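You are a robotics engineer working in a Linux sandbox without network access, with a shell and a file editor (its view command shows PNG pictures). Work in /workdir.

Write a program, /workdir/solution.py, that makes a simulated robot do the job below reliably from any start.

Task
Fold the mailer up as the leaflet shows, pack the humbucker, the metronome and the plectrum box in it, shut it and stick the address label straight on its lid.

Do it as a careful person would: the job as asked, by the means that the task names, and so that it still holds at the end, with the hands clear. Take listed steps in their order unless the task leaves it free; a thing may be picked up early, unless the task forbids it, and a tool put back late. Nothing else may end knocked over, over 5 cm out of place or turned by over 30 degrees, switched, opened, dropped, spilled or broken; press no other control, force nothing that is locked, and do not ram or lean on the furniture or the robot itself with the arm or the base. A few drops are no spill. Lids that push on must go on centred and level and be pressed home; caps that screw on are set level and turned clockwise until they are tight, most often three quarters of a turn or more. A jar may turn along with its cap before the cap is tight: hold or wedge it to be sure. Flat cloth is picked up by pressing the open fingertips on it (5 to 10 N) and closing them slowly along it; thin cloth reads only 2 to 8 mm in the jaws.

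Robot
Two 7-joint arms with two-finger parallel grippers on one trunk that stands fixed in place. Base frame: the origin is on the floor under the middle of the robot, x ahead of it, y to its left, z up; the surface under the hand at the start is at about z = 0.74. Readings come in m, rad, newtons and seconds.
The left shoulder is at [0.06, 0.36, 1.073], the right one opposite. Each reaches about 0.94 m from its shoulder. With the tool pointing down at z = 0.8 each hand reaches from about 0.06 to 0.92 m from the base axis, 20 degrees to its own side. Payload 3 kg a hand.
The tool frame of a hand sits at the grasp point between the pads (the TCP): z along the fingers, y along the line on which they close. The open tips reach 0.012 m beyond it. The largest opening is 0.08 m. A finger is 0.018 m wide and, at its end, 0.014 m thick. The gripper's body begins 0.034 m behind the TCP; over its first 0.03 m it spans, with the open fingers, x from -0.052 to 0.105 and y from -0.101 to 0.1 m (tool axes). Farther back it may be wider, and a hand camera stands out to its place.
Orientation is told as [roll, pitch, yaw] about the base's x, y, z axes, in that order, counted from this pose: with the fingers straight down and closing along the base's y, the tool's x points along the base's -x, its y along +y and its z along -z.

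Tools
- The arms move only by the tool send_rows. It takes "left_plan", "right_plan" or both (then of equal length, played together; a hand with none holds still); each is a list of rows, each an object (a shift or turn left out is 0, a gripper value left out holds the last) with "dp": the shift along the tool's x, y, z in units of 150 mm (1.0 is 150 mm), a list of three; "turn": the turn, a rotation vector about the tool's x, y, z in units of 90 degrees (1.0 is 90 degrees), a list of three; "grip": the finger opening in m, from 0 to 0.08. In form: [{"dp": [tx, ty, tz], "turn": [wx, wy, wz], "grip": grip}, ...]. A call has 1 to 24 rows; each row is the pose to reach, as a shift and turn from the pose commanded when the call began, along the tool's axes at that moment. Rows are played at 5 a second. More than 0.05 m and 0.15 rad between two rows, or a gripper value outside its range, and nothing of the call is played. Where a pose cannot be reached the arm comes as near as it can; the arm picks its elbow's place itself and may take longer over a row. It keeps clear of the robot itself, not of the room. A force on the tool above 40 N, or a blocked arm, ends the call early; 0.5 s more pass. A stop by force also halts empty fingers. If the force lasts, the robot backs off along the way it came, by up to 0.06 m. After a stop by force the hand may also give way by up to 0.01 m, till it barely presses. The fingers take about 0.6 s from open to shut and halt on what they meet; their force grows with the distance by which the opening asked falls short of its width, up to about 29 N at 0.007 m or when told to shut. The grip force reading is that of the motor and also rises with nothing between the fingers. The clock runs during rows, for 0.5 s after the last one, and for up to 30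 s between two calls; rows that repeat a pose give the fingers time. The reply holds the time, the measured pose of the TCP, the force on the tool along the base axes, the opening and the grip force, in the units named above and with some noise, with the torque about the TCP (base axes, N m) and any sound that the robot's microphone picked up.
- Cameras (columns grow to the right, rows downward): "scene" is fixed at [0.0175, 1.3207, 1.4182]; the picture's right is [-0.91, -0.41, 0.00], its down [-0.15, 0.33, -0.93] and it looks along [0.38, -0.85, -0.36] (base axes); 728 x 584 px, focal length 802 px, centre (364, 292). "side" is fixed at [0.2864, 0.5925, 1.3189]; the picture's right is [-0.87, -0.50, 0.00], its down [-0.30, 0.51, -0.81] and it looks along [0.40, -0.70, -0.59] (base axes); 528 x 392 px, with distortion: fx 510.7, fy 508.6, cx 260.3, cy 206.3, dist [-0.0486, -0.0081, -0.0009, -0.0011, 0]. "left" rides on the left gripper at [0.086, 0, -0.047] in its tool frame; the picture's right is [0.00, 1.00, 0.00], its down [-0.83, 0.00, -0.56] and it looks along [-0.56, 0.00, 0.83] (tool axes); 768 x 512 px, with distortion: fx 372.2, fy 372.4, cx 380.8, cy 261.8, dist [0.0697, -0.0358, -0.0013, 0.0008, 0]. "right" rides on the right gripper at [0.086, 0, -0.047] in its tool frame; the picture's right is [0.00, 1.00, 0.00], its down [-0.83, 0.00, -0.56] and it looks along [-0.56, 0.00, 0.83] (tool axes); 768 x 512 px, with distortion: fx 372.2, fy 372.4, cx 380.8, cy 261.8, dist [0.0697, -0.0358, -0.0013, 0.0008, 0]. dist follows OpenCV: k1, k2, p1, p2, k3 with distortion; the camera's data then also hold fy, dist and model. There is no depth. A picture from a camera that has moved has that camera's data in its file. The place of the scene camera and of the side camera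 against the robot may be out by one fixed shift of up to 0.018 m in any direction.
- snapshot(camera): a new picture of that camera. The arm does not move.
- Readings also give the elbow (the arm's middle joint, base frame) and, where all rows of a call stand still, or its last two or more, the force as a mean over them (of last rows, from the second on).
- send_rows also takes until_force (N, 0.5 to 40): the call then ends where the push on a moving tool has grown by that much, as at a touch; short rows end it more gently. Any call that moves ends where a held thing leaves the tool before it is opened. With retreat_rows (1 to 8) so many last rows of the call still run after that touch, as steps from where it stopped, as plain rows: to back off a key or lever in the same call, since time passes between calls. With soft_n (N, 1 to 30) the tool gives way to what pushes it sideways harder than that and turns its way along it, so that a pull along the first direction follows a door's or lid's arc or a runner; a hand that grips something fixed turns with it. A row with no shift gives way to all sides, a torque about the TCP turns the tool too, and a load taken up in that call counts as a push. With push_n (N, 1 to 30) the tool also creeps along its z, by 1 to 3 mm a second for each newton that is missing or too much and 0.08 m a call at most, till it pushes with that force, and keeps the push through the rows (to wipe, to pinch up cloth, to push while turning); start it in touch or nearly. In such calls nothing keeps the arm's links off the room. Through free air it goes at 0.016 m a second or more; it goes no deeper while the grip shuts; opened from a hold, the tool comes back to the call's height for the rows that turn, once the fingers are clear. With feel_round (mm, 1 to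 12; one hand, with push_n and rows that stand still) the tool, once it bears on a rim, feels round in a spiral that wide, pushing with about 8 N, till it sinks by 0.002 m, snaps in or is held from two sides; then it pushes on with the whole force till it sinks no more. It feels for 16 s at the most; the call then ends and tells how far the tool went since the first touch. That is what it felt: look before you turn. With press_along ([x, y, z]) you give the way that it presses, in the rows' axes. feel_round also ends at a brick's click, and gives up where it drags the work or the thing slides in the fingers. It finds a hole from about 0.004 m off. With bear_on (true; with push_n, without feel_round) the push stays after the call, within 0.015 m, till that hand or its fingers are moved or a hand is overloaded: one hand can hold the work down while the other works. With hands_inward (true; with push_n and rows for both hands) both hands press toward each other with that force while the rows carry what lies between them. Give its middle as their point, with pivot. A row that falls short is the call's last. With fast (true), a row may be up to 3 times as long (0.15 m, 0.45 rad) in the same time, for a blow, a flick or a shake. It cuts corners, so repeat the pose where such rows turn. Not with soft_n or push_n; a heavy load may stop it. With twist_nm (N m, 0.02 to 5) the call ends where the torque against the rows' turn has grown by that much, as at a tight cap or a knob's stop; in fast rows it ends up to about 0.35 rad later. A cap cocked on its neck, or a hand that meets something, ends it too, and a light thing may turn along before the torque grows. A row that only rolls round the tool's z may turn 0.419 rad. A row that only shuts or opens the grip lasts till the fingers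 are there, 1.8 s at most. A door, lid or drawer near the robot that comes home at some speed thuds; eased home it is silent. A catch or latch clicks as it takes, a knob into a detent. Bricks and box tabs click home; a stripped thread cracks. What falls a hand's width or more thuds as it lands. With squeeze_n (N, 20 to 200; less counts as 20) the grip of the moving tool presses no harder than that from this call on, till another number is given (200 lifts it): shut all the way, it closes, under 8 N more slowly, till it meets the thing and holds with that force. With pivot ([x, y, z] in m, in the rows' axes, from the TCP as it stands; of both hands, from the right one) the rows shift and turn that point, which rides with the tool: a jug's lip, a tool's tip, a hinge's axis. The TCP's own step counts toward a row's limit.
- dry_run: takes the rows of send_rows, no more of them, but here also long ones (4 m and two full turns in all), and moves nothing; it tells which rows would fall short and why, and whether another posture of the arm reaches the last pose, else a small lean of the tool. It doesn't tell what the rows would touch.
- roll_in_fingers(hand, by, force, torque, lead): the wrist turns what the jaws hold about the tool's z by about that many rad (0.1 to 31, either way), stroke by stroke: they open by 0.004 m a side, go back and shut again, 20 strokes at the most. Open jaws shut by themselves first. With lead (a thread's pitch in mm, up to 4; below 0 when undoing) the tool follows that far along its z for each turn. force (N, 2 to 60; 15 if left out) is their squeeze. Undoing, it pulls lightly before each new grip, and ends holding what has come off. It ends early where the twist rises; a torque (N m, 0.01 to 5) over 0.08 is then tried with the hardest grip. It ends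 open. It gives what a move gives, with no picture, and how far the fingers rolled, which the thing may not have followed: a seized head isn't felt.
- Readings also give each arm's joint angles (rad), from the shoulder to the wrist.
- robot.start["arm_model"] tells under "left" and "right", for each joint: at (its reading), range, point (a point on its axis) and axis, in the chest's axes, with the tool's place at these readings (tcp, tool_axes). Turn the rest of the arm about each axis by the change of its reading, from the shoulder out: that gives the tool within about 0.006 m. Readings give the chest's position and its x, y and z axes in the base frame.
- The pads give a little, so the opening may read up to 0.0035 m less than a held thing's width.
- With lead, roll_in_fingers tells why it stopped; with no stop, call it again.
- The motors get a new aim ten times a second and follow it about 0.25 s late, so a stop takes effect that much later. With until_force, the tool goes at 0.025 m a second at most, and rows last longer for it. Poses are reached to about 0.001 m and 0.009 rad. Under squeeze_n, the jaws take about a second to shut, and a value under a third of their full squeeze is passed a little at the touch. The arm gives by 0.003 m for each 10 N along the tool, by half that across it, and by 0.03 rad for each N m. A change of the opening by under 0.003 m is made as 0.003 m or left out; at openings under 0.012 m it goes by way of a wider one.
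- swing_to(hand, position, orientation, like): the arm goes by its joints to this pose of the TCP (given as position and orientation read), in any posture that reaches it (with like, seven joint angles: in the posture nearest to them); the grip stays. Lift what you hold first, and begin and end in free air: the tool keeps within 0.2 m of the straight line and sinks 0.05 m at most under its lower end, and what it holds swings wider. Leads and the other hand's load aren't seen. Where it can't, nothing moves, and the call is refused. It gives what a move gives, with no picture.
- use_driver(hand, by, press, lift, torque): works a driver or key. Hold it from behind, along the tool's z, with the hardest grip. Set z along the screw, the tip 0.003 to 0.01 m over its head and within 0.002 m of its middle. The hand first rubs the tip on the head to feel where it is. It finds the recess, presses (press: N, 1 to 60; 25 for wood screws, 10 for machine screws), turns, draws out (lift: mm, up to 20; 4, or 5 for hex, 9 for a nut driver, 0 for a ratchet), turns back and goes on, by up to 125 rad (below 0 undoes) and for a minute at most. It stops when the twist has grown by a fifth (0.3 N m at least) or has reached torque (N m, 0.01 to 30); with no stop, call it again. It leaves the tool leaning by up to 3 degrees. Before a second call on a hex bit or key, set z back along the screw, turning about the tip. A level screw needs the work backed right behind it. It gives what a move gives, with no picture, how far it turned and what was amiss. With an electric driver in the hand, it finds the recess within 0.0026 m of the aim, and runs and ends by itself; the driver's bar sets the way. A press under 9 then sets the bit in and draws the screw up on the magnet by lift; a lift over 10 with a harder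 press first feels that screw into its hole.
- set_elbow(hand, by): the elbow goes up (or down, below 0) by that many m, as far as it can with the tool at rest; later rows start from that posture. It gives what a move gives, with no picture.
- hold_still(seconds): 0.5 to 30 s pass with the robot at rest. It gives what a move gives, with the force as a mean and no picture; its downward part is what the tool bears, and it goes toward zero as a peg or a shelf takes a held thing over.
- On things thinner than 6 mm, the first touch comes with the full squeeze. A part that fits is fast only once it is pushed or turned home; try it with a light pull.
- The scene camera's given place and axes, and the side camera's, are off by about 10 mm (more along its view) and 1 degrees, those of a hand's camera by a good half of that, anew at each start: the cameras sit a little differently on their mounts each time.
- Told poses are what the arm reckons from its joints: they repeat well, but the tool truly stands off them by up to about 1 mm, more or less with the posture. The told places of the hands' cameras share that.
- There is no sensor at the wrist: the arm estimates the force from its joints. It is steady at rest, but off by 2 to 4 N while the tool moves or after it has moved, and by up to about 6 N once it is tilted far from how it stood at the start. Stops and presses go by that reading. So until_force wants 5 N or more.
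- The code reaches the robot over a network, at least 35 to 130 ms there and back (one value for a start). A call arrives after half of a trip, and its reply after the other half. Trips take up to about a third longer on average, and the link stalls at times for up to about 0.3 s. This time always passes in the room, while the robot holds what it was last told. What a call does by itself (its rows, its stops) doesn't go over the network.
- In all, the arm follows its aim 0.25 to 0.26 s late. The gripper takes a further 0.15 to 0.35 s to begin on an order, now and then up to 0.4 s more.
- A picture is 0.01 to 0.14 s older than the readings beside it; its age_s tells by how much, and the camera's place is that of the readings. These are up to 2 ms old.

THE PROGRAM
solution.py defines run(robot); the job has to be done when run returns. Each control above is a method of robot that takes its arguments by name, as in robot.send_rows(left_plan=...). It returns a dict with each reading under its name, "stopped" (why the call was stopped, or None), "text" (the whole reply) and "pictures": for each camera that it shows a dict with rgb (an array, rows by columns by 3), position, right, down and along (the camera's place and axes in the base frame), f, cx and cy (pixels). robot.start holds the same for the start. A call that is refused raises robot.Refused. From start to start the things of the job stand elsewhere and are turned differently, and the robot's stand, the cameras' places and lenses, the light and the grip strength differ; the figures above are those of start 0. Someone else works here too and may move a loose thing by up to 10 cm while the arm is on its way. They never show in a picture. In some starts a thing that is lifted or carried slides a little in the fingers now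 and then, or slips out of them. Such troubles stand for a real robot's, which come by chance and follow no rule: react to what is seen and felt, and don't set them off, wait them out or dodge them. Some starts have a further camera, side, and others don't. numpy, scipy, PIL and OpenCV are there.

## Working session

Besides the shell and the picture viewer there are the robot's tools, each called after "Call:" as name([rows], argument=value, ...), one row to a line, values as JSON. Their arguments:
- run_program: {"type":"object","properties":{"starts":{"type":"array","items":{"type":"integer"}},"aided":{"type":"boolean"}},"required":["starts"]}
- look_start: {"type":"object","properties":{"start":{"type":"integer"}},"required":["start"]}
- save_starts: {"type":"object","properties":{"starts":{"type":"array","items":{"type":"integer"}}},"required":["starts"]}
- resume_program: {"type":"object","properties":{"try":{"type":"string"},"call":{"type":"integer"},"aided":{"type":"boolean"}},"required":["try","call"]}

Start 0 reads:
time: 0.0
left_position: [0.4737, 0.2251, 1.002]
left_orientation: [0.002, 0.002, -0.003]
left_ft_force: [0.0, 0.0, 0.0]
left_ft_torque: [0.0, 0.0, 0.0]
left_gripper_width: 0.0799
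left_gripper_force: 0.1
left_joint angles: [0.183, -0.244, 0.133, 2.532, 0.042, 0.855, 0.281]
left_elbow: [0.061, 0.3489, 1.3991]
right_position: [0.5018, -0.2095, 1.0294]
right_orientation: [0.0, 0.0, -0.004]
right_ft_force: [0.0, 0.0, 0.0]
right_ft_torque: [0.0, 0.0, 0.0]
right_gripper_width: 0.0799
right_gripper_force: 0.1
right_joint angles: [0.236, -0.192, 0.091, 2.4, 0.023, 0.932, 0.314]
right_elbow: [0.078, -0.3479, 1.3989]
chest position: [0.0001, -0.0001, 1.073]
chest axes: [[1.0, 0.0, 0.0], [0.0, 1.0, 0.0], [0.0, 0.0, 1.0]]
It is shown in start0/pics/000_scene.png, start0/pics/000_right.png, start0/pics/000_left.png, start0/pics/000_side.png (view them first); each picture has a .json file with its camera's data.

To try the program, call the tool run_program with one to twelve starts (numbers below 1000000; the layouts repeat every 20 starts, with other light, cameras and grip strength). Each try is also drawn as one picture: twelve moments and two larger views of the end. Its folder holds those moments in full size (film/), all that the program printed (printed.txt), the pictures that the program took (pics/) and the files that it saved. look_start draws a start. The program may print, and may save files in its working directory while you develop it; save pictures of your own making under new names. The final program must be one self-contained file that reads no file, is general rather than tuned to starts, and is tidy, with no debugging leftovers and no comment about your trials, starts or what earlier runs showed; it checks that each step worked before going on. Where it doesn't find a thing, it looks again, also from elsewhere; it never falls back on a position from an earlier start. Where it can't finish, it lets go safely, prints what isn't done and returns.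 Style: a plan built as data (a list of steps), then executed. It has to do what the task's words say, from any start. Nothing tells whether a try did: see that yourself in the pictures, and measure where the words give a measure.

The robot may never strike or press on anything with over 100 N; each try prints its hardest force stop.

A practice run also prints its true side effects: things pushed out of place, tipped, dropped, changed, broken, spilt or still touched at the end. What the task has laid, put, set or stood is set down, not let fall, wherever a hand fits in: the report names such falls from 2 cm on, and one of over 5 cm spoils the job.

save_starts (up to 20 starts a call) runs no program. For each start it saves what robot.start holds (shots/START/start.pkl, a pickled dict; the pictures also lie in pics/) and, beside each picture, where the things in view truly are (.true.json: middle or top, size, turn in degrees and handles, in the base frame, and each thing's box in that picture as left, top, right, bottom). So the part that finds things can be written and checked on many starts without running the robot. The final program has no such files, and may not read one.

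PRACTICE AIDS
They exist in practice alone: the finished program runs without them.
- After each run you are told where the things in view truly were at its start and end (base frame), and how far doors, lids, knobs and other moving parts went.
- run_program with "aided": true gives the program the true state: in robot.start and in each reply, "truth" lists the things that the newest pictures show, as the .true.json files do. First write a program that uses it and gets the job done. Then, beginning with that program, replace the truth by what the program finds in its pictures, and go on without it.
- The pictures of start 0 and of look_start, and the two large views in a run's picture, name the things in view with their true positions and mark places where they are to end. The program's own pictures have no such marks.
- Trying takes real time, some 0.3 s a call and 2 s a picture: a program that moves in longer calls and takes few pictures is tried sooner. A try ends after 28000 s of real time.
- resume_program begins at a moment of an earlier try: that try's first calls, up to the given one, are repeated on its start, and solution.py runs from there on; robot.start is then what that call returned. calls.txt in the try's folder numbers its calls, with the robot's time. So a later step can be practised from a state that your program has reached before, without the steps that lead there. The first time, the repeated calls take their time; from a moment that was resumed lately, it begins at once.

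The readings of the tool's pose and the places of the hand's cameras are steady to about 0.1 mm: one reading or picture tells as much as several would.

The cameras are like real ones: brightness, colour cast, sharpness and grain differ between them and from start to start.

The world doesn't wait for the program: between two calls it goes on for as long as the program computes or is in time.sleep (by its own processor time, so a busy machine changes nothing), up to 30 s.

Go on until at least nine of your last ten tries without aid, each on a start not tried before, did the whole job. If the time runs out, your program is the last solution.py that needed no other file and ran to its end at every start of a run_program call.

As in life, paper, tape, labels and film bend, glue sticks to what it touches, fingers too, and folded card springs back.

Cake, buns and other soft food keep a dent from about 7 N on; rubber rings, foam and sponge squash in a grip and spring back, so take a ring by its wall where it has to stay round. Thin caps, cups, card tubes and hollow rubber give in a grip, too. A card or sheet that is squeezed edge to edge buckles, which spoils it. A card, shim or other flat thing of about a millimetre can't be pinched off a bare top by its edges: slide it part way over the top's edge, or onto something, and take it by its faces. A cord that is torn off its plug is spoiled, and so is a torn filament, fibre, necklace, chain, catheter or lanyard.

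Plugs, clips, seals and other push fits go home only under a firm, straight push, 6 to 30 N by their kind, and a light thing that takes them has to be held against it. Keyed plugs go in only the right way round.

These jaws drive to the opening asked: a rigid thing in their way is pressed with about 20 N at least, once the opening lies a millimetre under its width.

```bash
cd /workdir; ls -laR . | head -50; cat start0/pics/*.json | head -100; nproc; free -g; python3 -V
```

```text
.:
total 16
drwxr-xr-x  4 agent agent 4096 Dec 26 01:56 .
drwxr-xr-x 22 root  root  4096 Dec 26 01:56 ..
drwxr-xr-x  2 agent agent 4096 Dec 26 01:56 pics
drwxr-xr-x  3 agent agent 4096 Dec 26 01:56 start0

./pics:
total 8
drwxr-xr-x 2 agent agent 4096 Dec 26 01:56 .
drwxr-xr-x 4 agent agent 4096 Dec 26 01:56 ..

./start0:
total 12
drwxr-xr-x 3 agent agent 4096 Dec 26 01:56 .
drwxr-xr-x 4 agent agent 4096 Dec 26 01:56 ..
drwxr-xr-x 2 agent agent 4096 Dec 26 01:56 pics

./start0/pics:
total 1936
drwxr-xr-x 2 agent agent   4096 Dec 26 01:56 .
drwxr-xr-x 3 agent agent   4096 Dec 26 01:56 ..
-rw-r--r-- 1 agent agent    275 Jan  1  1970 000_left.json
-rw-r--r-- 1 agent agent 528610 Jan  1  1970 000_left.png
-rw-r--r-- 1 agent agent    275 Jan  1  1970 000_right.json
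-rw-r--r-- 1 agent agent 508998 Jan  1  1970 000_right.png
-rw-r--r-- 1 agent agent    198 Jan  1  1970 000_scene.json
-rw-r--r-- 1 agent agent 588916 Jan  1  1970 000_scene.png
-rw-r--r-- 1 agent agent    279 Jan  1  1970 000_side.json
-rw-r--r-- 1 agent agent 322827 Jan  1  1970 000_side.png
{"position": [0.3878, 0.2252, 1.0499], "right": [0.0032, 1.0, 0.0006], "down": [0.8273, -0.0029, 0.5618], "along": [0.5618, -0.0013, -0.8273], "f": 372.2, "cx": 380.8, "cy": 261.8, "fy": 372.4, "dist": [0.0697, -0.0358, -0.0013, 0.0008, 0], "model": "radial", "age_s": 0.026}{"position": [0.416, -0.2094, 1.0768], "right": [0.0026, 1.0, 0.0009], "down": [0.8264, -0.0025, 0.5631], "along": [0.5631, -0.0007, -0.8264], "f": 372.2, "cx": 380.8, "cy": 261.8, "fy": 372.4, "dist": [0.0697, -0.0358, -0.0013, 0.0008, 0], "model": "radial", "age_s": 0.048}{"position": [0.0175, 1.3207, 1.4182], "right": [-0.9129, -0.4082, 0.0], "down": [-0.1454, 0.3252, -0.9344], "along": [0.3814, -0.853, -0.3563], "f": 802.3, "cx": 364.0, "cy": 292.0, "age_s": 0.027}{"position": [0.2864, 0.5925, 1.3189], "right": [-0.866, -0.5001, 0.0], "down": [-0.2955, 0.5116, -0.8068], "along": [0.4035, -0.6987, -0.5908], "f": 510.7, "cx": 260.3, "cy": 206.3, "fy": 508.6, "dist": [-0.0486, -0.0081, -0.0009, -0.0011, 0], "model": "radial", "age_s": 0.046}2
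               total        used        free      shared  buff/cache   available
Mem:               3           0           3           0           0           3
Swap:              0           0           0
Python 3.13.15
```

View /workdir/start0/pics/000_scene.png

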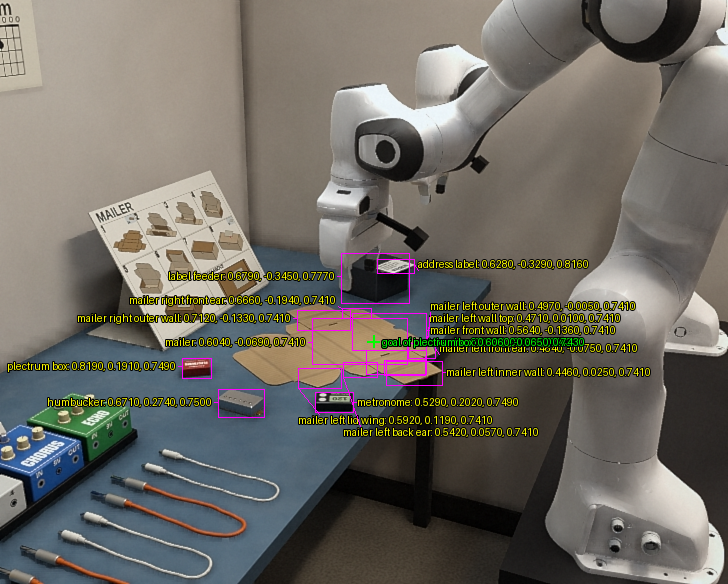

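View /workdir/start0/pics/000_right.png

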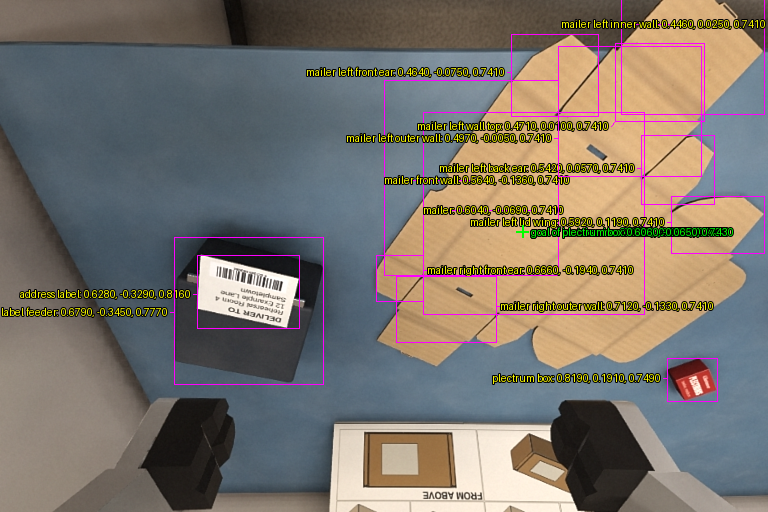

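View /workdir/start0/pics/000_left.png

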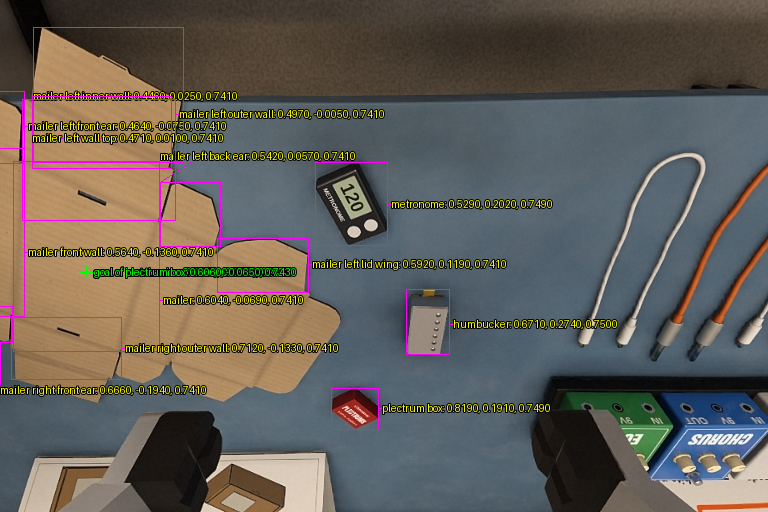

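View /workdir/start0/pics/000_side.png

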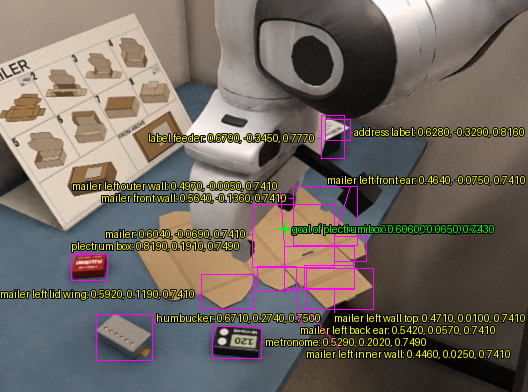

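Call:
save_starts(starts=[0,1,2,3,4,5,6,7,8,9,10,11,12,13,14,15,16,17,18,19])

```text
shots/0: start.pkl, pics/000_scene.true.json, pics/000_right.true.json, pics/000_left.true.json, pics/000_side.true.json
shots/1: start.pkl, pics/000_scene.true.json, pics/000_right.true.json, pics/000_left.true.json, pics/000_side.true.json
shots/2: start.pkl, pics/000_scene.true.json, pics/000_right.true.json, pics/000_left.true.json, pics/000_side.true.json
shots/3: start.pkl, pics/000_scene.true.json, pics/000_right.true.json, pics/000_left.true.json, pics/000_side.true.json
shots/4: start.pkl, pics/000_scene.true.json, pics/000_right.true.json, pics/000_left.true.json, pics/000_side.true.json
shots/5: start.pkl, pics/000_scene.true.json, pics/000_right.true.json, pics/000_left.true.json, pics/000_side.true.json
shots/6: start.pkl, pics/000_scene.true.json, pics/000_right.true.json, pics/000_left.true.json, pics/000_side.true.json
shots/7: start.pkl, pics/000_scene.true.json, pics/000_right.true.json, pics/000_left.true.json, pics/000_side.true.json
shots/8: start.pkl, pics/000_scene.true.json, pics/000_right.true.json, pics/000_left.true.json, pics/000_side.true.json
shots/9: start.pkl, pics/000_scene.true.json, pics/000_right.true.json, pics/000_left.true.json, pics/000_side.true.json
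shots/10: start.pkl, pics/000_scene.true.json, pics/000_right.true.json, pics/000_left.true.json, pics/000_side.true.json
shots/11: start.pkl, pics/000_scene.true.json, pics/000_right.true.json, pics/000_left.true.json, pics/000_side.true.json
shots/12: start.pkl, pics/000_scene.true.json, pics/000_right.true.json, pics/000_left.true.json, pics/000_side.true.json
shots/13: start.pkl, pics/000_scene.true.json, pics/000_right.true.json, pics/000_left.true.json, pics/000_side.true.json
shots/14: start.pkl, pics/000_scene.true.json, pics/000_right.true.json, pics/000_left.true.json, pics/000_side.true.json
shots/15: start.pkl, pics/000_scene.true.json, pics/000_right.true.json, pics/000_left.true.json, pics/000_side.true.json
shots/16: start.pkl, pics/000_scene.true.json, pics/000_right.true.json, pics/000_left.true.json, pics/000_side.true.json
shots/17: start.pkl, pics/000_scene.true.json, pics/000_right.true.json, pics/000_left.true.json, pics/000_side.true.json
shots/18: start.pkl, pics/000_scene.true.json, pics/000_right.true.json, pics/000_left.true.json, pics/000_side.true.json
shots/19: start.pkl, pics/000_scene.true.json, pics/000_right.true.json, pics/000_left.true.json, pics/000_side.true.json
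```

```bash
cd /workdir; ls shots/0 shots/0/pics; cat shots/0/pics/000_right.true.json; echo; cat shots/0/pics/000_scene.true.json; python3 -c "
import pickle
s=pickle.load(open('shots/0/start.pkl','rb'))
for k,v in s.items():
    if k=='pictures':
        for c,p in v.items(): print(c,{a:(b.shape if hasattr(b,'shape') else b) for a,b in p.items()})
    else: print(k,v)
"; pip list 2>/dev/null
```

```text
shots/0:
pics
start.pkl

shots/0/pics:
000_left.json
000_left.png
000_left.true.json
000_right.json
000_right.png
000_right.true.json
000_scene.json
000_scene.png
000_scene.true.json
000_side.json
000_side.png
000_side.true.json
{"time_s": 0.0, "things": [{"name": "mailer", "centre": [0.604, -0.069, 0.741], "size": [0.196, 0.103, 0.003], "yaw": -31.0, "tilt": 0, "foot_top_z": [0.74, 0.743], "box": [423, 112, 644, 314]}, {"name": "humbucker", "centre": [0.671, 0.274, 0.75], "size": [0.084, 0.038, 0.021], "yaw": 178.0, "tilt": 0, "foot_top_z": [0.74, 0.761]}, {"name": "mailer inside", "top": [0.606, -0.065, 0.743], "size": [0.152, 0.076], "yaw": -31.0}, {"name": "metronome", "centre": [0.529, 0.202, 0.749], "size": [0.064, 0.04, 0.018], "yaw": 23.0, "tilt": 0, "foot_top_z": [0.74, 0.758]}, {"name": "plectrum box", "centre": [0.819, 0.191, 0.749], "size": [0.05, 0.038, 0.018], "yaw": 36.0, "tilt": 0, "foot_top_z": [0.74, 0.758], "box": [667, 358, 717, 401]}, {"name": "address label", "centre": [0.628, -0.329, 0.816], "size": [0.08, 0.06, 0.0], "yaw": -107.0, "tilt": 0, "foot_top_z": [0.815, 0.816], "box": [197, 255, 299, 328]}, {"name": "mailer front wall", "centre": [0.564, -0.136, 0.741], "moves": "turns", "axis": [-0.86, 0.51, 0.0], "pivot": [0.578, -0.113, 0.741], "now": 0.0, "shut_open": [90.0, 0.0], "box": [384, 80, 558, 275]}, {"name": "mailer left lid wing", "centre":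 [0.592, 0.119, 0.741], "handles": [[0.583, 0.137, 0.741]], "moves": "turns", "axis": [0.51, 0.86, 0.0], "pivot": [0.607, 0.107, 0.741], "now": 0.0, "shut_open": [90.0, 0.0], "box": [671, 196, 764, 253]}, {"name": "mailer left back ear", "centre": [0.542, 0.057, 0.741], "handles": [[0.526, 0.062, 0.741]], "moves": "turns", "axis": [0.51, 0.86, 0.0], "pivot": [0.563, 0.047, 0.741], "now": 0.0, "shut_open": [90.0, 0.0], "box": [641, 135, 714, 204]}, {"name": "mailer left front ear", "centre": [0.464, -0.075, 0.741], "handles": [[0.451, -0.063, 0.741]], "moves": "turns", "axis": [0.51, 0.86, 0.0], "pivot": [0.482, -0.088, 0.741], "now": -0.0, "shut_open": [90.0, 0.0], "box": [511, 34, 598, 116]}, {"name": "mailer left inner wall", "centre": [0.446, 0.025, 0.741], "handles": [[0.43, 0.034, 0.741]], "moves": "turns", "axis": [0.51, 0.86, 0.0], "pivot": [0.468, 0.012, 0.741], "now": -0.0, "shut_open": [90.0, 0.0], "box": [621, -4, 764, 114]}, {"name": "mailer right front ear", "centre": [0.666, -0.194, 0.741], "handles": [[0.683, -0.2, 0.741]], "moves": "turns", "axis": [-0.51, -0.86, 0.0], "pivot": [0.646, -0.185, 0.741], "now": -0.0, "shut_open": [90.0, 0.0], "box": [376, 255, 423, 301]}, {"name": "mailer left wall top", "centre": [0.471, 0.01, 0.741], "moves": "turns", "axis": [0.51, 0.86, 0.0], "pivot": [0.474, 0.008, 0.741], "now": -0.0, "shut_open": [90.0, 0.0], "box": [615, 43, 704, 121]}, {"name": "label feeder", "centre": [0.679, -0.345, 0.777], "size": [0.12, 0.118, 0.075], "yaw": -107.0, "tilt": 0, "foot_top_z": [0.74, 0.815], "box": [174, 237, 323, 384]}, {"name": "mailer left outer wall", "centre": [0.497, -0.005, 0.741], "moves": "turns", "axis": [0.51, 0.86, 0.0], "pivot": [0.52, -0.019, 0.741], "now": -0.0, "shut_open": [90.0, 0.0], "box": [558, 46, 701, 176]},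 {"name": "mailer right outer wall", "centre": [0.712, -0.133, 0.741], "moves": "turns", "axis": [-0.51, -0.86, 0.0], "pivot": [0.689, -0.119, 0.741], "now": -0.0, "shut_open": [90.0, 0.0], "box": [396, 276, 496, 342]}]}
{"time_s": 0.0, "things": [{"name": "mailer", "centre": [0.604, -0.069, 0.741], "size": [0.196, 0.103, 0.003], "yaw": -31.0, "tilt": 0, "foot_top_z": [0.74, 0.743], "box": [312, 318, 407, 364]}, {"name": "humbucker", "centre": [0.671, 0.274, 0.75], "size": [0.084, 0.038, 0.021], "yaw": 178.0, "tilt": 0, "foot_top_z": [0.74, 0.761], "box": [218, 389, 264, 417]}, {"name": "mailer inside", "top": [0.606, -0.065, 0.743], "size": [0.152, 0.076], "yaw": -31.0}, {"name": "metronome", "centre": [0.529, 0.202, 0.749], "size": [0.064, 0.04, 0.018], "yaw": 23.0, "tilt": 0, "foot_top_z": [0.74, 0.758], "box": [315, 392, 353, 412]}, {"name": "plectrum box", "centre": [0.819, 0.191, 0.749], "size": [0.05, 0.038, 0.018], "yaw": 36.0, "tilt": 0, "foot_top_z": [0.74, 0.758], "box": [182, 358, 211, 378]}, {"name": "address label", "centre": [0.628, -0.329, 0.816], "size": [0.08, 0.06, 0.0], "yaw": -107.0, "tilt": 0, "foot_top_z": [0.815, 0.816], "box": [377, 259, 414, 273]}, {"name": "mailer front wall", "centre": [0.564, -0.136, 0.741], "moves": "turns", "axis": [-0.86, 0.51, 0.0], "pivot": [0.578, -0.113, 0.741], "now": 0.0, "shut_open": [90.0, 0.0], "box": [352, 313, 426, 350]}, {"name": "mailer left lid wing", "centre": [0.592, 0.119, 0.741], "handles": [[0.583, 0.137, 0.741]], "moves": "turns", "axis": [0.51, 0.86, 0.0], "pivot": [0.607, 0.107, 0.741], "now": 0.0, "shut_open": [90.0, 0.0], "box": [298, 368, 341, 388]}, {"name": "mailer left back ear", "centre": [0.542, 0.057, 0.741], "handles": [[0.526, 0.062, 0.741]], "moves": "turns", "axis": [0.51, 0.86, 0.0], "pivot":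 [0.563, 0.047, 0.741], "now": 0.0, "shut_open": [90.0, 0.0], "box": [343, 362, 377, 377]}, {"name": "mailer left front ear", "centre": [0.464, -0.075, 0.741], "handles": [[0.451, -0.063, 0.741]], "moves": "turns", "axis": [0.51, 0.86, 0.0], "pivot": [0.482, -0.088, 0.741], "now": -0.0, "shut_open": [90.0, 0.0], "box": [408, 343, 435, 358]}, {"name": "mailer left inner wall", "centre": [0.446, 0.025, 0.741], "handles": [[0.43, 0.034, 0.741]], "moves": "turns", "axis": [0.51, 0.86, 0.0], "pivot": [0.468, 0.012, 0.741], "now": -0.0, "shut_open": [90.0, 0.0], "box": [386, 361, 442, 385]}, {"name": "mailer right front ear", "centre": [0.666, -0.194, 0.741], "handles": [[0.683, -0.2, 0.741]], "moves": "turns", "axis": [-0.51, -0.86, 0.0], "pivot": [0.646, -0.185, 0.741], "now": -0.0, "shut_open": [90.0, 0.0], "box": [342, 308, 371, 318]}, {"name": "mailer left wall top", "centre": [0.471, 0.01, 0.741], "moves": "turns", "axis": [0.51, 0.86, 0.0], "pivot": [0.474, 0.008, 0.741], "now": -0.0, "shut_open": [90.0, 0.0], "box": [384, 360, 425, 375]}, {"name": "label feeder", "centre": [0.679, -0.345, 0.777], "size": [0.12, 0.118, 0.075], "yaw": -107.0, "tilt": 0, "foot_top_z": [0.74, 0.815], "box": [341, 253, 409, 303]}, {"name": "mailer left outer wall", "centre": [0.497, -0.005, 0.741], "moves": "turns", "axis": [0.51, 0.86, 0.0], "pivot": [0.52, -0.019, 0.741], "now": -0.0, "shut_open": [90.0, 0.0], "box": [366, 350, 426, 374]}, {"name": "mailer right outer wall", "centre": [0.712, -0.133, 0.741], "moves": "turns", "axis": [-0.51, -0.86, 0.0], "pivot": [0.689, -0.119, 0.741], "now": -0.0, "shut_open": [90.0, 0.0], "box": [297, 310, 350, 330]}]}stopped None
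text time: 0.0
left_position: [0.4737, 0.2251, 1.002]
left_orientation: [0.002, 0.002, -0.003]
left_ft_force: [0.0, 0.0, 0.0]
left_ft_torque: [0.0, 0.0, 0.0]
left_gripper_width: 0.0799
left_gripper_force: 0.1
left_joint angles: [0.183, -0.244, 0.133, 2.532, 0.042, 0.855, 0.281]
left_elbow: [0.061, 0.3489, 1.3991]
right_position: [0.5018, -0.2095, 1.0294]
right_orientation: [0.0, 0.0, -0.004]
right_ft_force: [0.0, 0.0, 0.0]
right_ft_torque: [0.0, 0.0, 0.0]
right_gripper_width: 0.0799
right_gripper_force: 0.1
right_joint angles: [0.236, -0.192, 0.091, 2.4, 0.023, 0.932, 0.314]
right_elbow: [0.078, -0.3479, 1.3989]
chest position: [0.0001, -0.0001, 1.073]
chest axes: [[1.0, 0.0, 0.0], [0.0, 1.0, 0.0], [0.0, 0.0, 1.0]]
time 0.0
left_position [0.4737, 0.2251, 1.002]
left_orientation [0.002, 0.002, -0.003]
left_ft_force [0.0, 0.0, 0.0]
left_ft_torque [0.0, 0.0, 0.0]
left_gripper_width 0.0799
left_gripper_force 0.1
left_joint angles [0.183, -0.244, 0.133, 2.532, 0.042, 0.855, 0.281]
left_elbow [0.061, 0.3489, 1.3991]
right_position [0.5018, -0.2095, 1.0294]
right_orientation [0.0, 0.0, -0.004]
right_ft_force [0.0, 0.0, 0.0]
right_ft_torque [0.0, 0.0, 0.0]
right_gripper_width 0.0799
right_gripper_force 0.1
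right_joint angles [0.236, -0.192, 0.091, 2.4, 0.023, 0.932, 0.314]
right_elbow [0.078, -0.3479, 1.3989]
chest position [0.0001, -0.0001, 1.073]
chest axes [[1.0, 0.0, 0.0], [0.0, 1.0, 0.0], [0.0, 0.0, 1.0]]
scene {'position': (3,), 'right': (3,), 'down': (3,), 'along': (3,), 'f': 802.3, 'cx': 364.0, 'cy': 292.0, 'age_s': 0.027, 'rgb': (584, 728, 3)}
right {'position': (3,), 'right': (3,), 'down': (3,), 'along': (3,), 'f': 372.2, 'cx': 380.8, 'cy': 261.8, 'fy': 372.4, 'dist': (5,), 'model': 'radial', 'age_s': 0.048, 'rgb': (512, 768, 3)}
left {'position': (3,), 'right': (3,), 'down': (3,), 'along': (3,), 'f': 372.2, 'cx': 380.8, 'cy': 261.8, 'fy': 372.4, 'dist': (5,), 'model': 'radial', 'age_s': 0.026, 'rgb': (512, 768, 3)}
side {'position': (3,), 'right': (3,), 'down': (3,), 'along': (3,), 'f': 510.7, 'cx': 260.3, 'cy': 206.3, 'fy': 508.6, 'dist': (5,), 'model': 'radial', 'age_s': 0.046, 'rgb': (392, 528, 3)}
arm_model {'left': {'at': [0.18309, -0.24504, 0.13195, 2.53177, 0.04171, 0.85469, 0.28047], 'range': [[-2.86234, 2.86234], [-1.72788, 1.72788], [-2.86234, 2.86234], [0.10472, 3.03687], [-2.86234, 2.86234], [-0.57596, 3.12414], [-3.64774, 2.07694]], 'point': [[0.06, 0.36, 0.0], [0.06, 0.36, 0.0], [-0.0154, 0.374, 0.3066], [0.0606, 0.3488, 0.3264], [0.3895, 0.2495, 0.136], [0.3895, 0.2495, 0.136], [0.4739, 0.225, 0.0289]], 'axis': [[0.0, 0.0, -1.0], [0.182, 0.9833, 0.0], [0.2386, -0.0442, -0.9701], [0.306, 0.9515, 0.0319], [-0.7235, 0.2106, 0.6575], [0.2799, 0.96, 0.0005], [0.0012, -0.0009, 1.0]], 'slides': [False, False, False, False, False, False, False], 'tcp': [0.4737, 0.225, -0.0711], 'tool_axes': [[-1.0, 0.0033, 0.0012], [0.0033, 1.0, 0.0009], [-0.0012, 0.0009, -1.0]]}, 'right': {'at': [0.2351, -0.19111, 0.09093, 2.39948, 0.02251, 0.9327, 0.31364], 'range': [[-2.86234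, 2.86234], [-1.72788, 1.72788], [-2.86234, 2.86234], [0.10472, 3.03687], [-2.86234, 2.86234], [-0.57596, 3.12414], [-3.64774, 2.07694]], 'point': [[0.06, -0.36, 0.0], [0.06, -0.36, 0.0], [0.0016, -0.374, 0.3102], [0.0783, -0.3479, 0.3259], [0.4181, -0.2366, 0.1634], [0.4181, -0.2366, 0.1634], [0.5019, -0.2096, 0.0564]], 'axis': [[0.0, 0.0, 1.0], [-0.2329, 0.9725, 0.0], [-0.1848, -0.0442, 0.9818], [-0.3186, 0.9477, -0.0172], [0.7645, 0.2462, -0.5957], [-0.3059, 0.9521, 0.0009], [-0.0003, 0.0008, -1.0]], 'slides': [False, False, False, False, False, False, False], 'tcp': [0.5019, -0.2095, -0.0436], 'tool_axes': [[-1.0, 0.0028, 0.0003], [0.0028, 1.0, 0.0008], [-0.0003, 0.0008, -1.0]]}}
```

```bash
cd /workdir; cat > dump.py <<'E'
import json,glob,pickle,numpy as np
for s in range(20):
    T={}
    for f in glob.glob(f'shots/{s}/pics/*.true.json'):
        for t in json.load(open(f))['things']: T.setdefault(t['name'],t)
    st=pickle.load(open(f'shots/{s}/start.pkl','rb'))
    print('==',s,list(st['pictures']),st['left_position'],st['right_position'],st['chest position'],st['pictures']['scene']['position'])
    for n,t in T.items():
        if 'moves' not in t: print('   ',n,t.get('centre',t.get('top')),t['size'],t['yaw'])
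E
python3 dump.py; python3 -c "import numpy,scipy,cv2,PIL;print(numpy.__version__,scipy.__version__,cv2.__version__,PIL.__version__)"; python3 -c "import matplotlib"; python3 -c "import mujoco"; which gcc g++ cc
```

```text
== 0 ['scene', 'right', 'left', 'side'] [0.4737, 0.2251, 1.002] [0.5018, -0.2095, 1.0294] [0.0001, -0.0001, 1.073] [0.0175 1.3207 1.4182]
    mailer [0.604, -0.069, 0.741] [0.196, 0.103, 0.003] -31.0
    humbucker [0.671, 0.274, 0.75] [0.084, 0.038, 0.021] 178.0
    mailer inside [0.606, -0.065, 0.743] [0.152, 0.076] -31.0
    metronome [0.529, 0.202, 0.749] [0.064, 0.04, 0.018] 23.0
    plectrum box [0.819, 0.191, 0.749] [0.05, 0.038, 0.018] 36.0
    address label [0.628, -0.329, 0.816] [0.08, 0.06, 0.0] -107.0
    label feeder [0.679, -0.345, 0.777] [0.12, 0.118, 0.075] -107.0
== 1 ['scene', 'right', 'left', 'side'] [0.5561, 0.3925, 0.9852] [0.6015, -0.1826, 1.0581] [-0.0001, -0.0002, 1.0729] [0.1931 0.7463 1.0664]
    mailer [0.521, -0.018, 0.741] [0.196, 0.103, 0.003] -91.0
    humbucker [0.586, 0.333, 0.75] [0.084, 0.038, 0.021] 125.0
    mailer inside [0.525, -0.018, 0.743] [0.152, 0.076] -91.0
    metronome [0.635, 0.217, 0.749] [0.064, 0.04, 0.018] 26.0
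    plectrum box [0.737, 0.342, 0.749] [0.05, 0.038, 0.018] 141.0
    address label [0.647, -0.33, 0.816] [0.08, 0.06, 0.0] -109.0
2.3.5 1.16.1 4.12.0 12.3.0Traceback (most recent call last):
  File "/workdir/dump.py", line 9, in <module>
    if 'moves' not in t: print('   ',n,t.get('centre',t.get('top')),t['size'],t['yaw'])
                                                                    ~^^^^^^^^
KeyError: 'size'
Traceback (most recent call last):
  File "<string>", line 1, in <module>
    import matplotlib
ModuleNotFoundError: No module named 'matplotlib'
which: no gcc in (/usr/local/sbin:/usr/local/bin:/usr/sbin:/usr/bin:/sbin:/bin)
which: no g++ in (/usr/local/sbin:/usr/local/bin:/usr/sbin:/usr/bin:/sbin:/bin)
which: no cc in (/usr/local/sbin:/usr/local/bin:/usr/sbin:/usr/bin:/sbin:/bin)
```

```bash
cd /workdir; mkdir -p v; python3 -c "
import cv2,numpy as np
for k in range(0,20,4):
    rows=[]
    for s in range(k,k+4):
        rows.append(np.hstack([cv2.resize(cv2.imread(f'shots/{s}/pics/000_{c}.png'),(600,400),interpolation=cv2.INTER_AREA) for c in ['right','left','scene']]))
    cv2.imwrite(f'v/m{k}.png',np.vstack(rows))
"
```

```text
(no output)
```

```bash
cd /workdir; sed -i "s/if 'moves' not in t: print.*/if 'moves' not in t and n!='mailer inside': print('   ',n,t.get('centre',t.get('top')),t.get('size'),t.get('yaw'))/" dump.py; python3 dump.py; python3 -c "import mujoco; print(mujoco.__version__)"; python3 -m pip list 2>/dev/null | head -50
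```

```text
== 0 ['scene', 'right', 'left', 'side'] [0.4737, 0.2251, 1.002] [0.5018, -0.2095, 1.0294] [0.0001, -0.0001, 1.073] [0.0175 1.3207 1.4182]
    mailer [0.604, -0.069, 0.741] [0.196, 0.103, 0.003] -31.0
    humbucker [0.671, 0.274, 0.75] [0.084, 0.038, 0.021] 178.0
    metronome [0.529, 0.202, 0.749] [0.064, 0.04, 0.018] 23.0
    plectrum box [0.819, 0.191, 0.749] [0.05, 0.038, 0.018] 36.0
    address label [0.628, -0.329, 0.816] [0.08, 0.06, 0.0] -107.0
    label feeder [0.679, -0.345, 0.777] [0.12, 0.118, 0.075] -107.0
== 1 ['scene', 'right', 'left', 'side'] [0.5561, 0.3925, 0.9852] [0.6015, -0.1826, 1.0581] [-0.0001, -0.0002, 1.0729] [0.1931 0.7463 1.0664]
    mailer [0.521, -0.018, 0.741] [0.196, 0.103, 0.003] -91.0
    humbucker [0.586, 0.333, 0.75] [0.084, 0.038, 0.021] 125.0
    metronome [0.635, 0.217, 0.749] [0.064, 0.04, 0.018] 26.0
    plectrum box [0.737, 0.342, 0.749] [0.05, 0.038, 0.018] 141.0
    address label [0.647, -0.33, 0.816] [0.08, 0.06, 0.0] -109.0
    power lead [0.575, 0.472, 0.742] None None
    power plug [0.687, 0.451, 0.745] [0.011, 0.011, 0.045] 90.0
    patch lead [0.573, 0.558, 0.743] None None
    patch plug [0.694, 0.537, 0.746] [0.013, 0.013, 0.071] 90.0
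== 2 ['scene', 'right', 'left', 'side'] [0.5424, 0.2847, 0.9893] [0.5393, -0.1794, 1.0861] [-0.0, 0.0, 1.0731] [0.4391 0.8396 1.1522]
    mailer [0.535, -0.042, 0.741] [0.196, 0.103, 0.003] 113.0
    humbucker [0.409, 0.287, 0.75] [0.084, 0.038, 0.021] -94.0
    metronome [0.547, 0.25, 0.749] [0.064, 0.04, 0.018] -79.0
    plectrum box [0.701, 0.053, 0.749] [0.05, 0.038, 0.018] -112.0
    address label [0.676, -0.323, 0.816] [0.08, 0.06, 0.0] -82.0
    power plug [0.587, 0.351, 0.745] [0.011, 0.011, 0.045] 90.0
    power lead [0.475, 0.372, 0.742] None None
    patch plug [0.594, 0.437, 0.746] [0.013, 0.013, 0.071] 90.0
    patch lead [0.473, 0.459, 0.743] None None
== 3 ['scene', 'right', 'left', 'side'] [0.5121, 0.3208, 1.0511] [0.5574, -0.1863, 1.0816] [-0.0001, -0.0, 1.0729] [0.2141 0.7331 1.1285]
    mailer [0.458, -0.036, 0.741] [0.196, 0.103, 0.003] -88.0
    humbucker [0.415, 0.229, 0.75] [0.084, 0.038, 0.021] -148.0
    metronome [0.59, 0.279, 0.749] [0.064, 0.04, 0.018] -172.0
    plectrum box [0.542, 0.18, 0.749] [0.05, 0.038, 0.018] 37.0
    address label [0.454, -0.343, 0.816] [0.08, 0.06, 0.0] -96.0
    power plug [0.537, 0.451, 0.745] [0.011, 0.011, 0.045] 90.0
    label feeder [0.506, -0.349, 0.777] [0.12, 0.118, 0.075] -96.0
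    power lead [0.425, 0.472, 0.742] None None
== 4 ['scene', 'right', 'left', 'side'] [0.5754, 0.2612, 1.0269] [0.6096, -0.2525, 1.0475] [-0.0, 0.0, 1.0729] [0.0766 0.6295 1.2717]
    mailer [0.597, -0.07, 0.741] [0.196, 0.103, 0.003] 40.0
    humbucker [0.501, 0.316, 0.75] [0.084, 0.038, 0.021] -64.0
    metronome [0.687, 0.213, 0.749] [0.064, 0.04, 0.018] -113.0
    plectrum box [0.584, 0.261, 0.749] [0.05, 0.038, 0.018] 143.0
    address label [0.523, -0.366, 0.816] [0.08, 0.06, 0.0] -119.0
    label feeder [0.569, -0.392, 0.777] [0.12, 0.118, 0.075] -119.0
    power plug [0.637, 0.401, 0.745] [0.011, 0.011, 0.045] 90.0
    power lead [0.525, 0.422, 0.742] None None
== 5 ['scene', 'right', 'left', 'side'] [0.5636, 0.1985, 1.0178] [0.5803, -0.2983, 1.0365] [-0.0001, -0.0001, 1.0728] [0.1844 0.7795 1.0899]
    mailer [0.435, -0.168, 0.741] [0.196, 0.103, 0.003] -80.0
    humbucker [0.404, 0.271, 0.75] [0.084, 0.038, 0.021] 83.0
    metronome [0.59, 0.141, 0.749] [0.064, 0.04, 0.018] 119.0
    plectrum box [0.439, 0.181, 0.749] [0.05, 0.038, 0.018] -26.0
    address label [0.362, -0.435, 0.816] [0.08, 0.06, 0.0] -105.0
    power plug [0.487, 0.351, 0.745] [0.011, 0.011, 0.045] 90.0
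    label feeder [0.413, -0.449, 0.777] [0.12, 0.118, 0.075] -105.0
== 6 ['scene', 'right', 'left', 'side'] [0.4738, 0.3149, 1.0305] [0.6728, -0.118, 0.9824] [0.0001, 0.0001, 1.0729] [0.2638 1.2504 1.229 ]
    mailer [0.57, 0.076, 0.741] [0.196, 0.103, 0.003] 58.0
    humbucker [0.419, 0.393, 0.75] [0.084, 0.038, 0.021] -110.0
    metronome [0.507, 0.34, 0.749] [0.064, 0.04, 0.018] -128.0
    plectrum box [0.61, 0.375, 0.749] [0.05, 0.038, 0.018] 12.0
    address label [0.483, -0.409, 0.816] [0.08, 0.06, 0.0] -61.0
    leaflet [0.876, 0.048, 0.873] [0.42, 0.193, 0.265] -99.0
    power lead [0.475, 0.472, 0.742] None None
== 7 ['scene', 'right', 'left', 'side'] [0.5297, 0.2847, 0.9823] [0.4939, -0.1865, 1.0158] [-0.0001, -0.0001, 1.0733] [0.1094 0.7217 1.1645]
    mailer [0.446, -0.117, 0.741] [0.196, 0.103, 0.003] -113.0
    humbucker [0.549, 0.197, 0.75] [0.084, 0.038, 0.021] 87.0
    metronome [0.435, 0.356, 0.749] [0.064, 0.04, 0.018] 5.0
    plectrum box [0.611, 0.312, 0.749] [0.05, 0.038, 0.018] -25.0
    address label [0.581, -0.386, 0.816] [0.08, 0.06, 0.0] -61.0
    power plug [0.537, 0.401, 0.745] [0.011, 0.011, 0.045] 90.0
    power lead [0.425, 0.422, 0.742] None None
    patch plug [0.544, 0.487, 0.746] [0.013, 0.013, 0.071] 90.0
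== 8 ['scene', 'right', 'left', 'side'] [0.5157, 0.2567, 1.0782] [0.531, -0.2409, 1.0755] [0.0, 0.0, 1.0731] [0.3716 0.7385 1.2425]
    mailer [0.582, -0.035, 0.741] [0.196, 0.103, 0.003] -98.0
    humbucker [0.574, 0.282, 0.75] [0.084, 0.038, 0.021] -160.0
    metronome [0.74, 0.198, 0.749] [0.064, 0.04, 0.018] 95.0
    plectrum box [0.475, 0.195, 0.749] [0.05, 0.038, 0.018] -135.0
    address label [0.493, -0.454, 0.816] [0.08, 0.06, 0.0] -56.0
    label feeder [0.537, -0.424, 0.777] [0.12, 0.118, 0.075] -56.0
    power lead [0.525, 0.422, 0.742] None None
== 9 ['scene', 'right', 'left', 'side'] [0.5742, 0.2696, 1.0781] [0.5038, -0.1924, 0.9819] [0.0, 0.0001, 1.0731] [0.3318 0.7356 1.2541]
    mailer [0.509, -0.061, 0.741] [0.196, 0.103, 0.003] 40.0
    humbucker [0.526, 0.279, 0.75] [0.084, 0.038, 0.021] -17.0
    metronome [0.417, 0.269, 0.749] [0.064, 0.04, 0.018] -151.0
    plectrum box [0.742, 0.317, 0.749] [0.05, 0.038, 0.018] -160.0
    address label [0.631, -0.321, 0.816] [0.08, 0.06, 0.0] -90.0
    label feeder [0.684, -0.321, 0.777] [0.12, 0.118, 0.075] -90.0
== 10 ['scene', 'right', 'left', 'side'] [0.5289, 0.3448, 1.0834] [0.5846, -0.143, 1.0285] [0.0003, -0.0, 1.0729] [0.3626 0.8027 1.0415]
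    mailer [0.551, -0.023, 0.741] [0.196, 0.103, 0.003] -122.0
    humbucker [0.472, 0.196, 0.75] [0.084, 0.038, 0.021] 29.0
    metronome [0.501, 0.335, 0.749] [0.064, 0.04, 0.018] 74.0
    plectrum box [0.65, 0.274, 0.749] [0.05, 0.038, 0.018] -156.0
    address label [0.629, -0.36, 0.816] [0.08, 0.06, 0.0] -70.0
    label feeder [0.679, -0.342, 0.777] [0.12, 0.118, 0.075] -70.0
== 11 ['scene', 'right', 'left', 'side'] [0.5085, 0.279, 0.9761] [0.4797, -0.0751, 1.0282] [0.0002, -0.0001, 1.073] [-0.0823  1.0549  1.3118]
    mailer [0.375, 0.01, 0.741] [0.196, 0.103, 0.003] -116.0
    humbucker [0.59, 0.361, 0.75] [0.084, 0.038, 0.021] 70.0
    metronome [0.535, 0.266, 0.749] [0.064, 0.04, 0.018] -12.0
    plectrum box [0.439, 0.265, 0.749] [0.05, 0.038, 0.018] -18.0
    address label [0.543, -0.342, 0.816] [0.08, 0.06, 0.0] -123.0
    power plug [0.487, 0.451, 0.745] [0.011, 0.011, 0.045] 90.0
== 12 ['scene', 'right', 'left', 'side'] [0.6203, 0.2432, 1.0236] [0.6419, -0.2063, 0.9791] [0.0, -0.0002, 1.073] [0.2688 0.7799 1.0919]
    mailer [0.44, -0.079, 0.741] [0.196, 0.103, 0.003] -95.0
    humbucker [0.542, 0.253, 0.75] [0.084, 0.038, 0.021] -136.0
    metronome [0.426, 0.338, 0.749] [0.064, 0.04, 0.018] -162.0
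    plectrum box [0.648, 0.252, 0.749] [0.05, 0.038, 0.018] 49.0
    address label [0.587, -0.417, 0.816] [0.08, 0.06, 0.0] -60.0
    label feeder [0.633, -0.391, 0.777] [0.12, 0.118, 0.075] -60.0
    leaflet [0.86, -0.06, 0.873] [0.42, 0.193, 0.265] -93.0
    power plug [0.587, 0.401, 0.745] [0.011, 0.011, 0.045] 90.0
== 13 ['scene', 'right', 'left', 'side'] [0.5043, 0.2746, 1.0005] [0.6354, -0.1933, 1.001] [0.0, -0.0001, 1.0731] [0.3253 0.7823 1.2232]
    mailer [0.514, 0.023, 0.741] [0.196, 0.103, 0.003] -116.0
    humbucker [0.411, 0.292, 0.75] [0.084, 0.038, 0.021] -28.0
    metronome [0.52, 0.319, 0.749] [0.064, 0.04, 0.018] -143.0
    plectrum box [0.693, 0.203, 0.749] [0.05, 0.038, 0.018] -66.0
    address label [0.588, -0.298, 0.816] [0.08, 0.06, 0.0] -106.0
    label feeder [0.639, -0.313, 0.777] [0.12, 0.118, 0.075] -106.0
== 14 ['scene', 'right', 'left', 'side'] [0.466, 0.2605, 1.006] [0.5232, -0.1354, 1.0643] [0.0001, -0.0, 1.0729] [0.0649 0.6735 1.0781]
    mailer [0.583, -0.029, 0.741] [0.196, 0.103, 0.003] -86.0
    humbucker [0.738, 0.331, 0.75] [0.084, 0.038, 0.021] 18.0
    metronome [0.613, 0.271, 0.749] [0.064, 0.04, 0.018] -46.0
    plectrum box [0.704, 0.207, 0.749] [0.05, 0.038, 0.018] 161.0
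    address label [0.591, -0.385, 0.816] [0.08, 0.06, 0.0] -107.0
== 15 ['scene', 'right', 'left', 'side'] [0.5918, 0.3539, 1.0011] [0.6308, -0.243, 0.9968] [0.0001, -0.0001, 1.0731] [0.066  1.1206 1.348 ]
    mailer [0.452, -0.063, 0.741] [0.196, 0.103, 0.003] 152.0
    humbucker [0.451, 0.24, 0.75] [0.084, 0.038, 0.021] 61.0
    metronome [0.569, 0.291, 0.749] [0.064, 0.04, 0.018] -45.0
    plectrum box [0.353, 0.323, 0.749] [0.05, 0.038, 0.018] 44.0
    address label [0.421, -0.349, 0.816] [0.08, 0.06, 0.0] -103.0
    leaflet [0.776, -0.106, 0.873] [0.42, 0.193, 0.265] -101.0
    power plug [0.487, 0.451, 0.745] [0.011, 0.011, 0.045] 90.0
    label feeder [0.473, -0.36, 0.777] [0.12, 0.118, 0.075] -103.0
== 16 ['scene', 'right', 'left', 'side'] [0.4637, 0.2939, 1.0699] [0.5316, -0.1277, 1.0208] [-0.0002, 0.0001, 1.073] [0.1977 0.8038 1.2013]
    mailer [0.567, -0.014, 0.741] [0.196, 0.103, 0.003] 96.0
    humbucker [0.402, 0.231, 0.75] [0.084, 0.038, 0.021] -131.0
    metronome [0.55, 0.338, 0.749] [0.064, 0.04, 0.018] 68.0
    plectrum box [0.652, 0.234, 0.749] [0.05, 0.038, 0.018] -86.0
    address label [0.423, -0.272, 0.816] [0.08, 0.06, 0.0] -91.0
    label feeder [0.476, -0.273, 0.777] [0.12, 0.118, 0.075] -91.0
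== 17 ['scene', 'right', 'left', 'side'] [0.5661, 0.3284, 0.9962] [0.5732, -0.214, 1.0132] [-0.0, -0.0002, 1.073] [0.1234 0.6678 1.1663]
    mailer [0.646, -0.034, 0.741] [0.196, 0.103, 0.003] 134.0
    humbucker [0.68, 0.312, 0.75] [0.084, 0.038, 0.021] 30.0
    metronome [0.712, 0.18, 0.749] [0.064, 0.04, 0.018] -88.0
    plectrum box [0.616, 0.187, 0.749] [0.05, 0.038, 0.018] -34.0
    address label [0.607, -0.364, 0.816] [0.08, 0.06, 0.0] -114.0
    power lead [0.575, 0.472, 0.742] None None
    power plug [0.687, 0.451, 0.745] [0.011, 0.011, 0.045] 90.0
    label feeder [0.655, -0.386, 0.777] [0.12, 0.118, 0.075] -114.0
== 18 ['scene', 'right', 'left', 'side'] [0.4248, 0.4097, 1.0123] [0.4833, -0.0448, 1.0277] [-0.0001, 0.0001, 1.0729] [0.135  0.8084 1.2815]
    mailer [0.435, 0.085, 0.741] [0.196, 0.103, 0.003] -160.0
    humbucker [0.349, 0.23, 0.75] [0.084, 0.038, 0.021] -87.0
    metronome [0.416, 0.315, 0.749] [0.064, 0.04, 0.018] -84.0
    plectrum box [0.304, 0.37, 0.749] [0.05, 0.038, 0.018] 167.0
    address label [0.423, -0.335, 0.816] [0.08, 0.06, 0.0] -93.0
    power plug [0.487, 0.451, 0.745] [0.011, 0.011, 0.045] 90.0
    power lead [0.375, 0.472, 0.742] None None
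    patch plug [0.494, 0.537, 0.746] [0.013, 0.013, 0.071] 90.0
    patch lead [0.373, 0.559, 0.743] None None
== 19 ['scene', 'right', 'left', 'side'] [0.4952, 0.3183, 1.0282] [0.6638, -0.1566, 0.9974] [0.0, 0.0, 1.0729] [0.0833 0.7906 1.0839]
    mailer [0.393, -0.012, 0.741] [0.196, 0.103, 0.003] -85.0
    humbucker [0.394, 0.328, 0.75] [0.084, 0.038, 0.021] 148.0
    metronome [0.555, 0.19, 0.749] [0.064, 0.04, 0.018] 11.0
    plectrum box [0.558, 0.278, 0.749] [0.05, 0.038, 0.018] -140.0
    address label [0.371, -0.398, 0.816] [0.08, 0.06, 0.0] -79.0
    leaflet [0.782, 0.07, 0.873] [0.42, 0.193, 0.265] -86.0
    power plug [0.487, 0.451, 0.745] [0.011, 0.011, 0.045] 90.0
    power lead [0.375, 0.472, 0.742] None None
3.10.0
```

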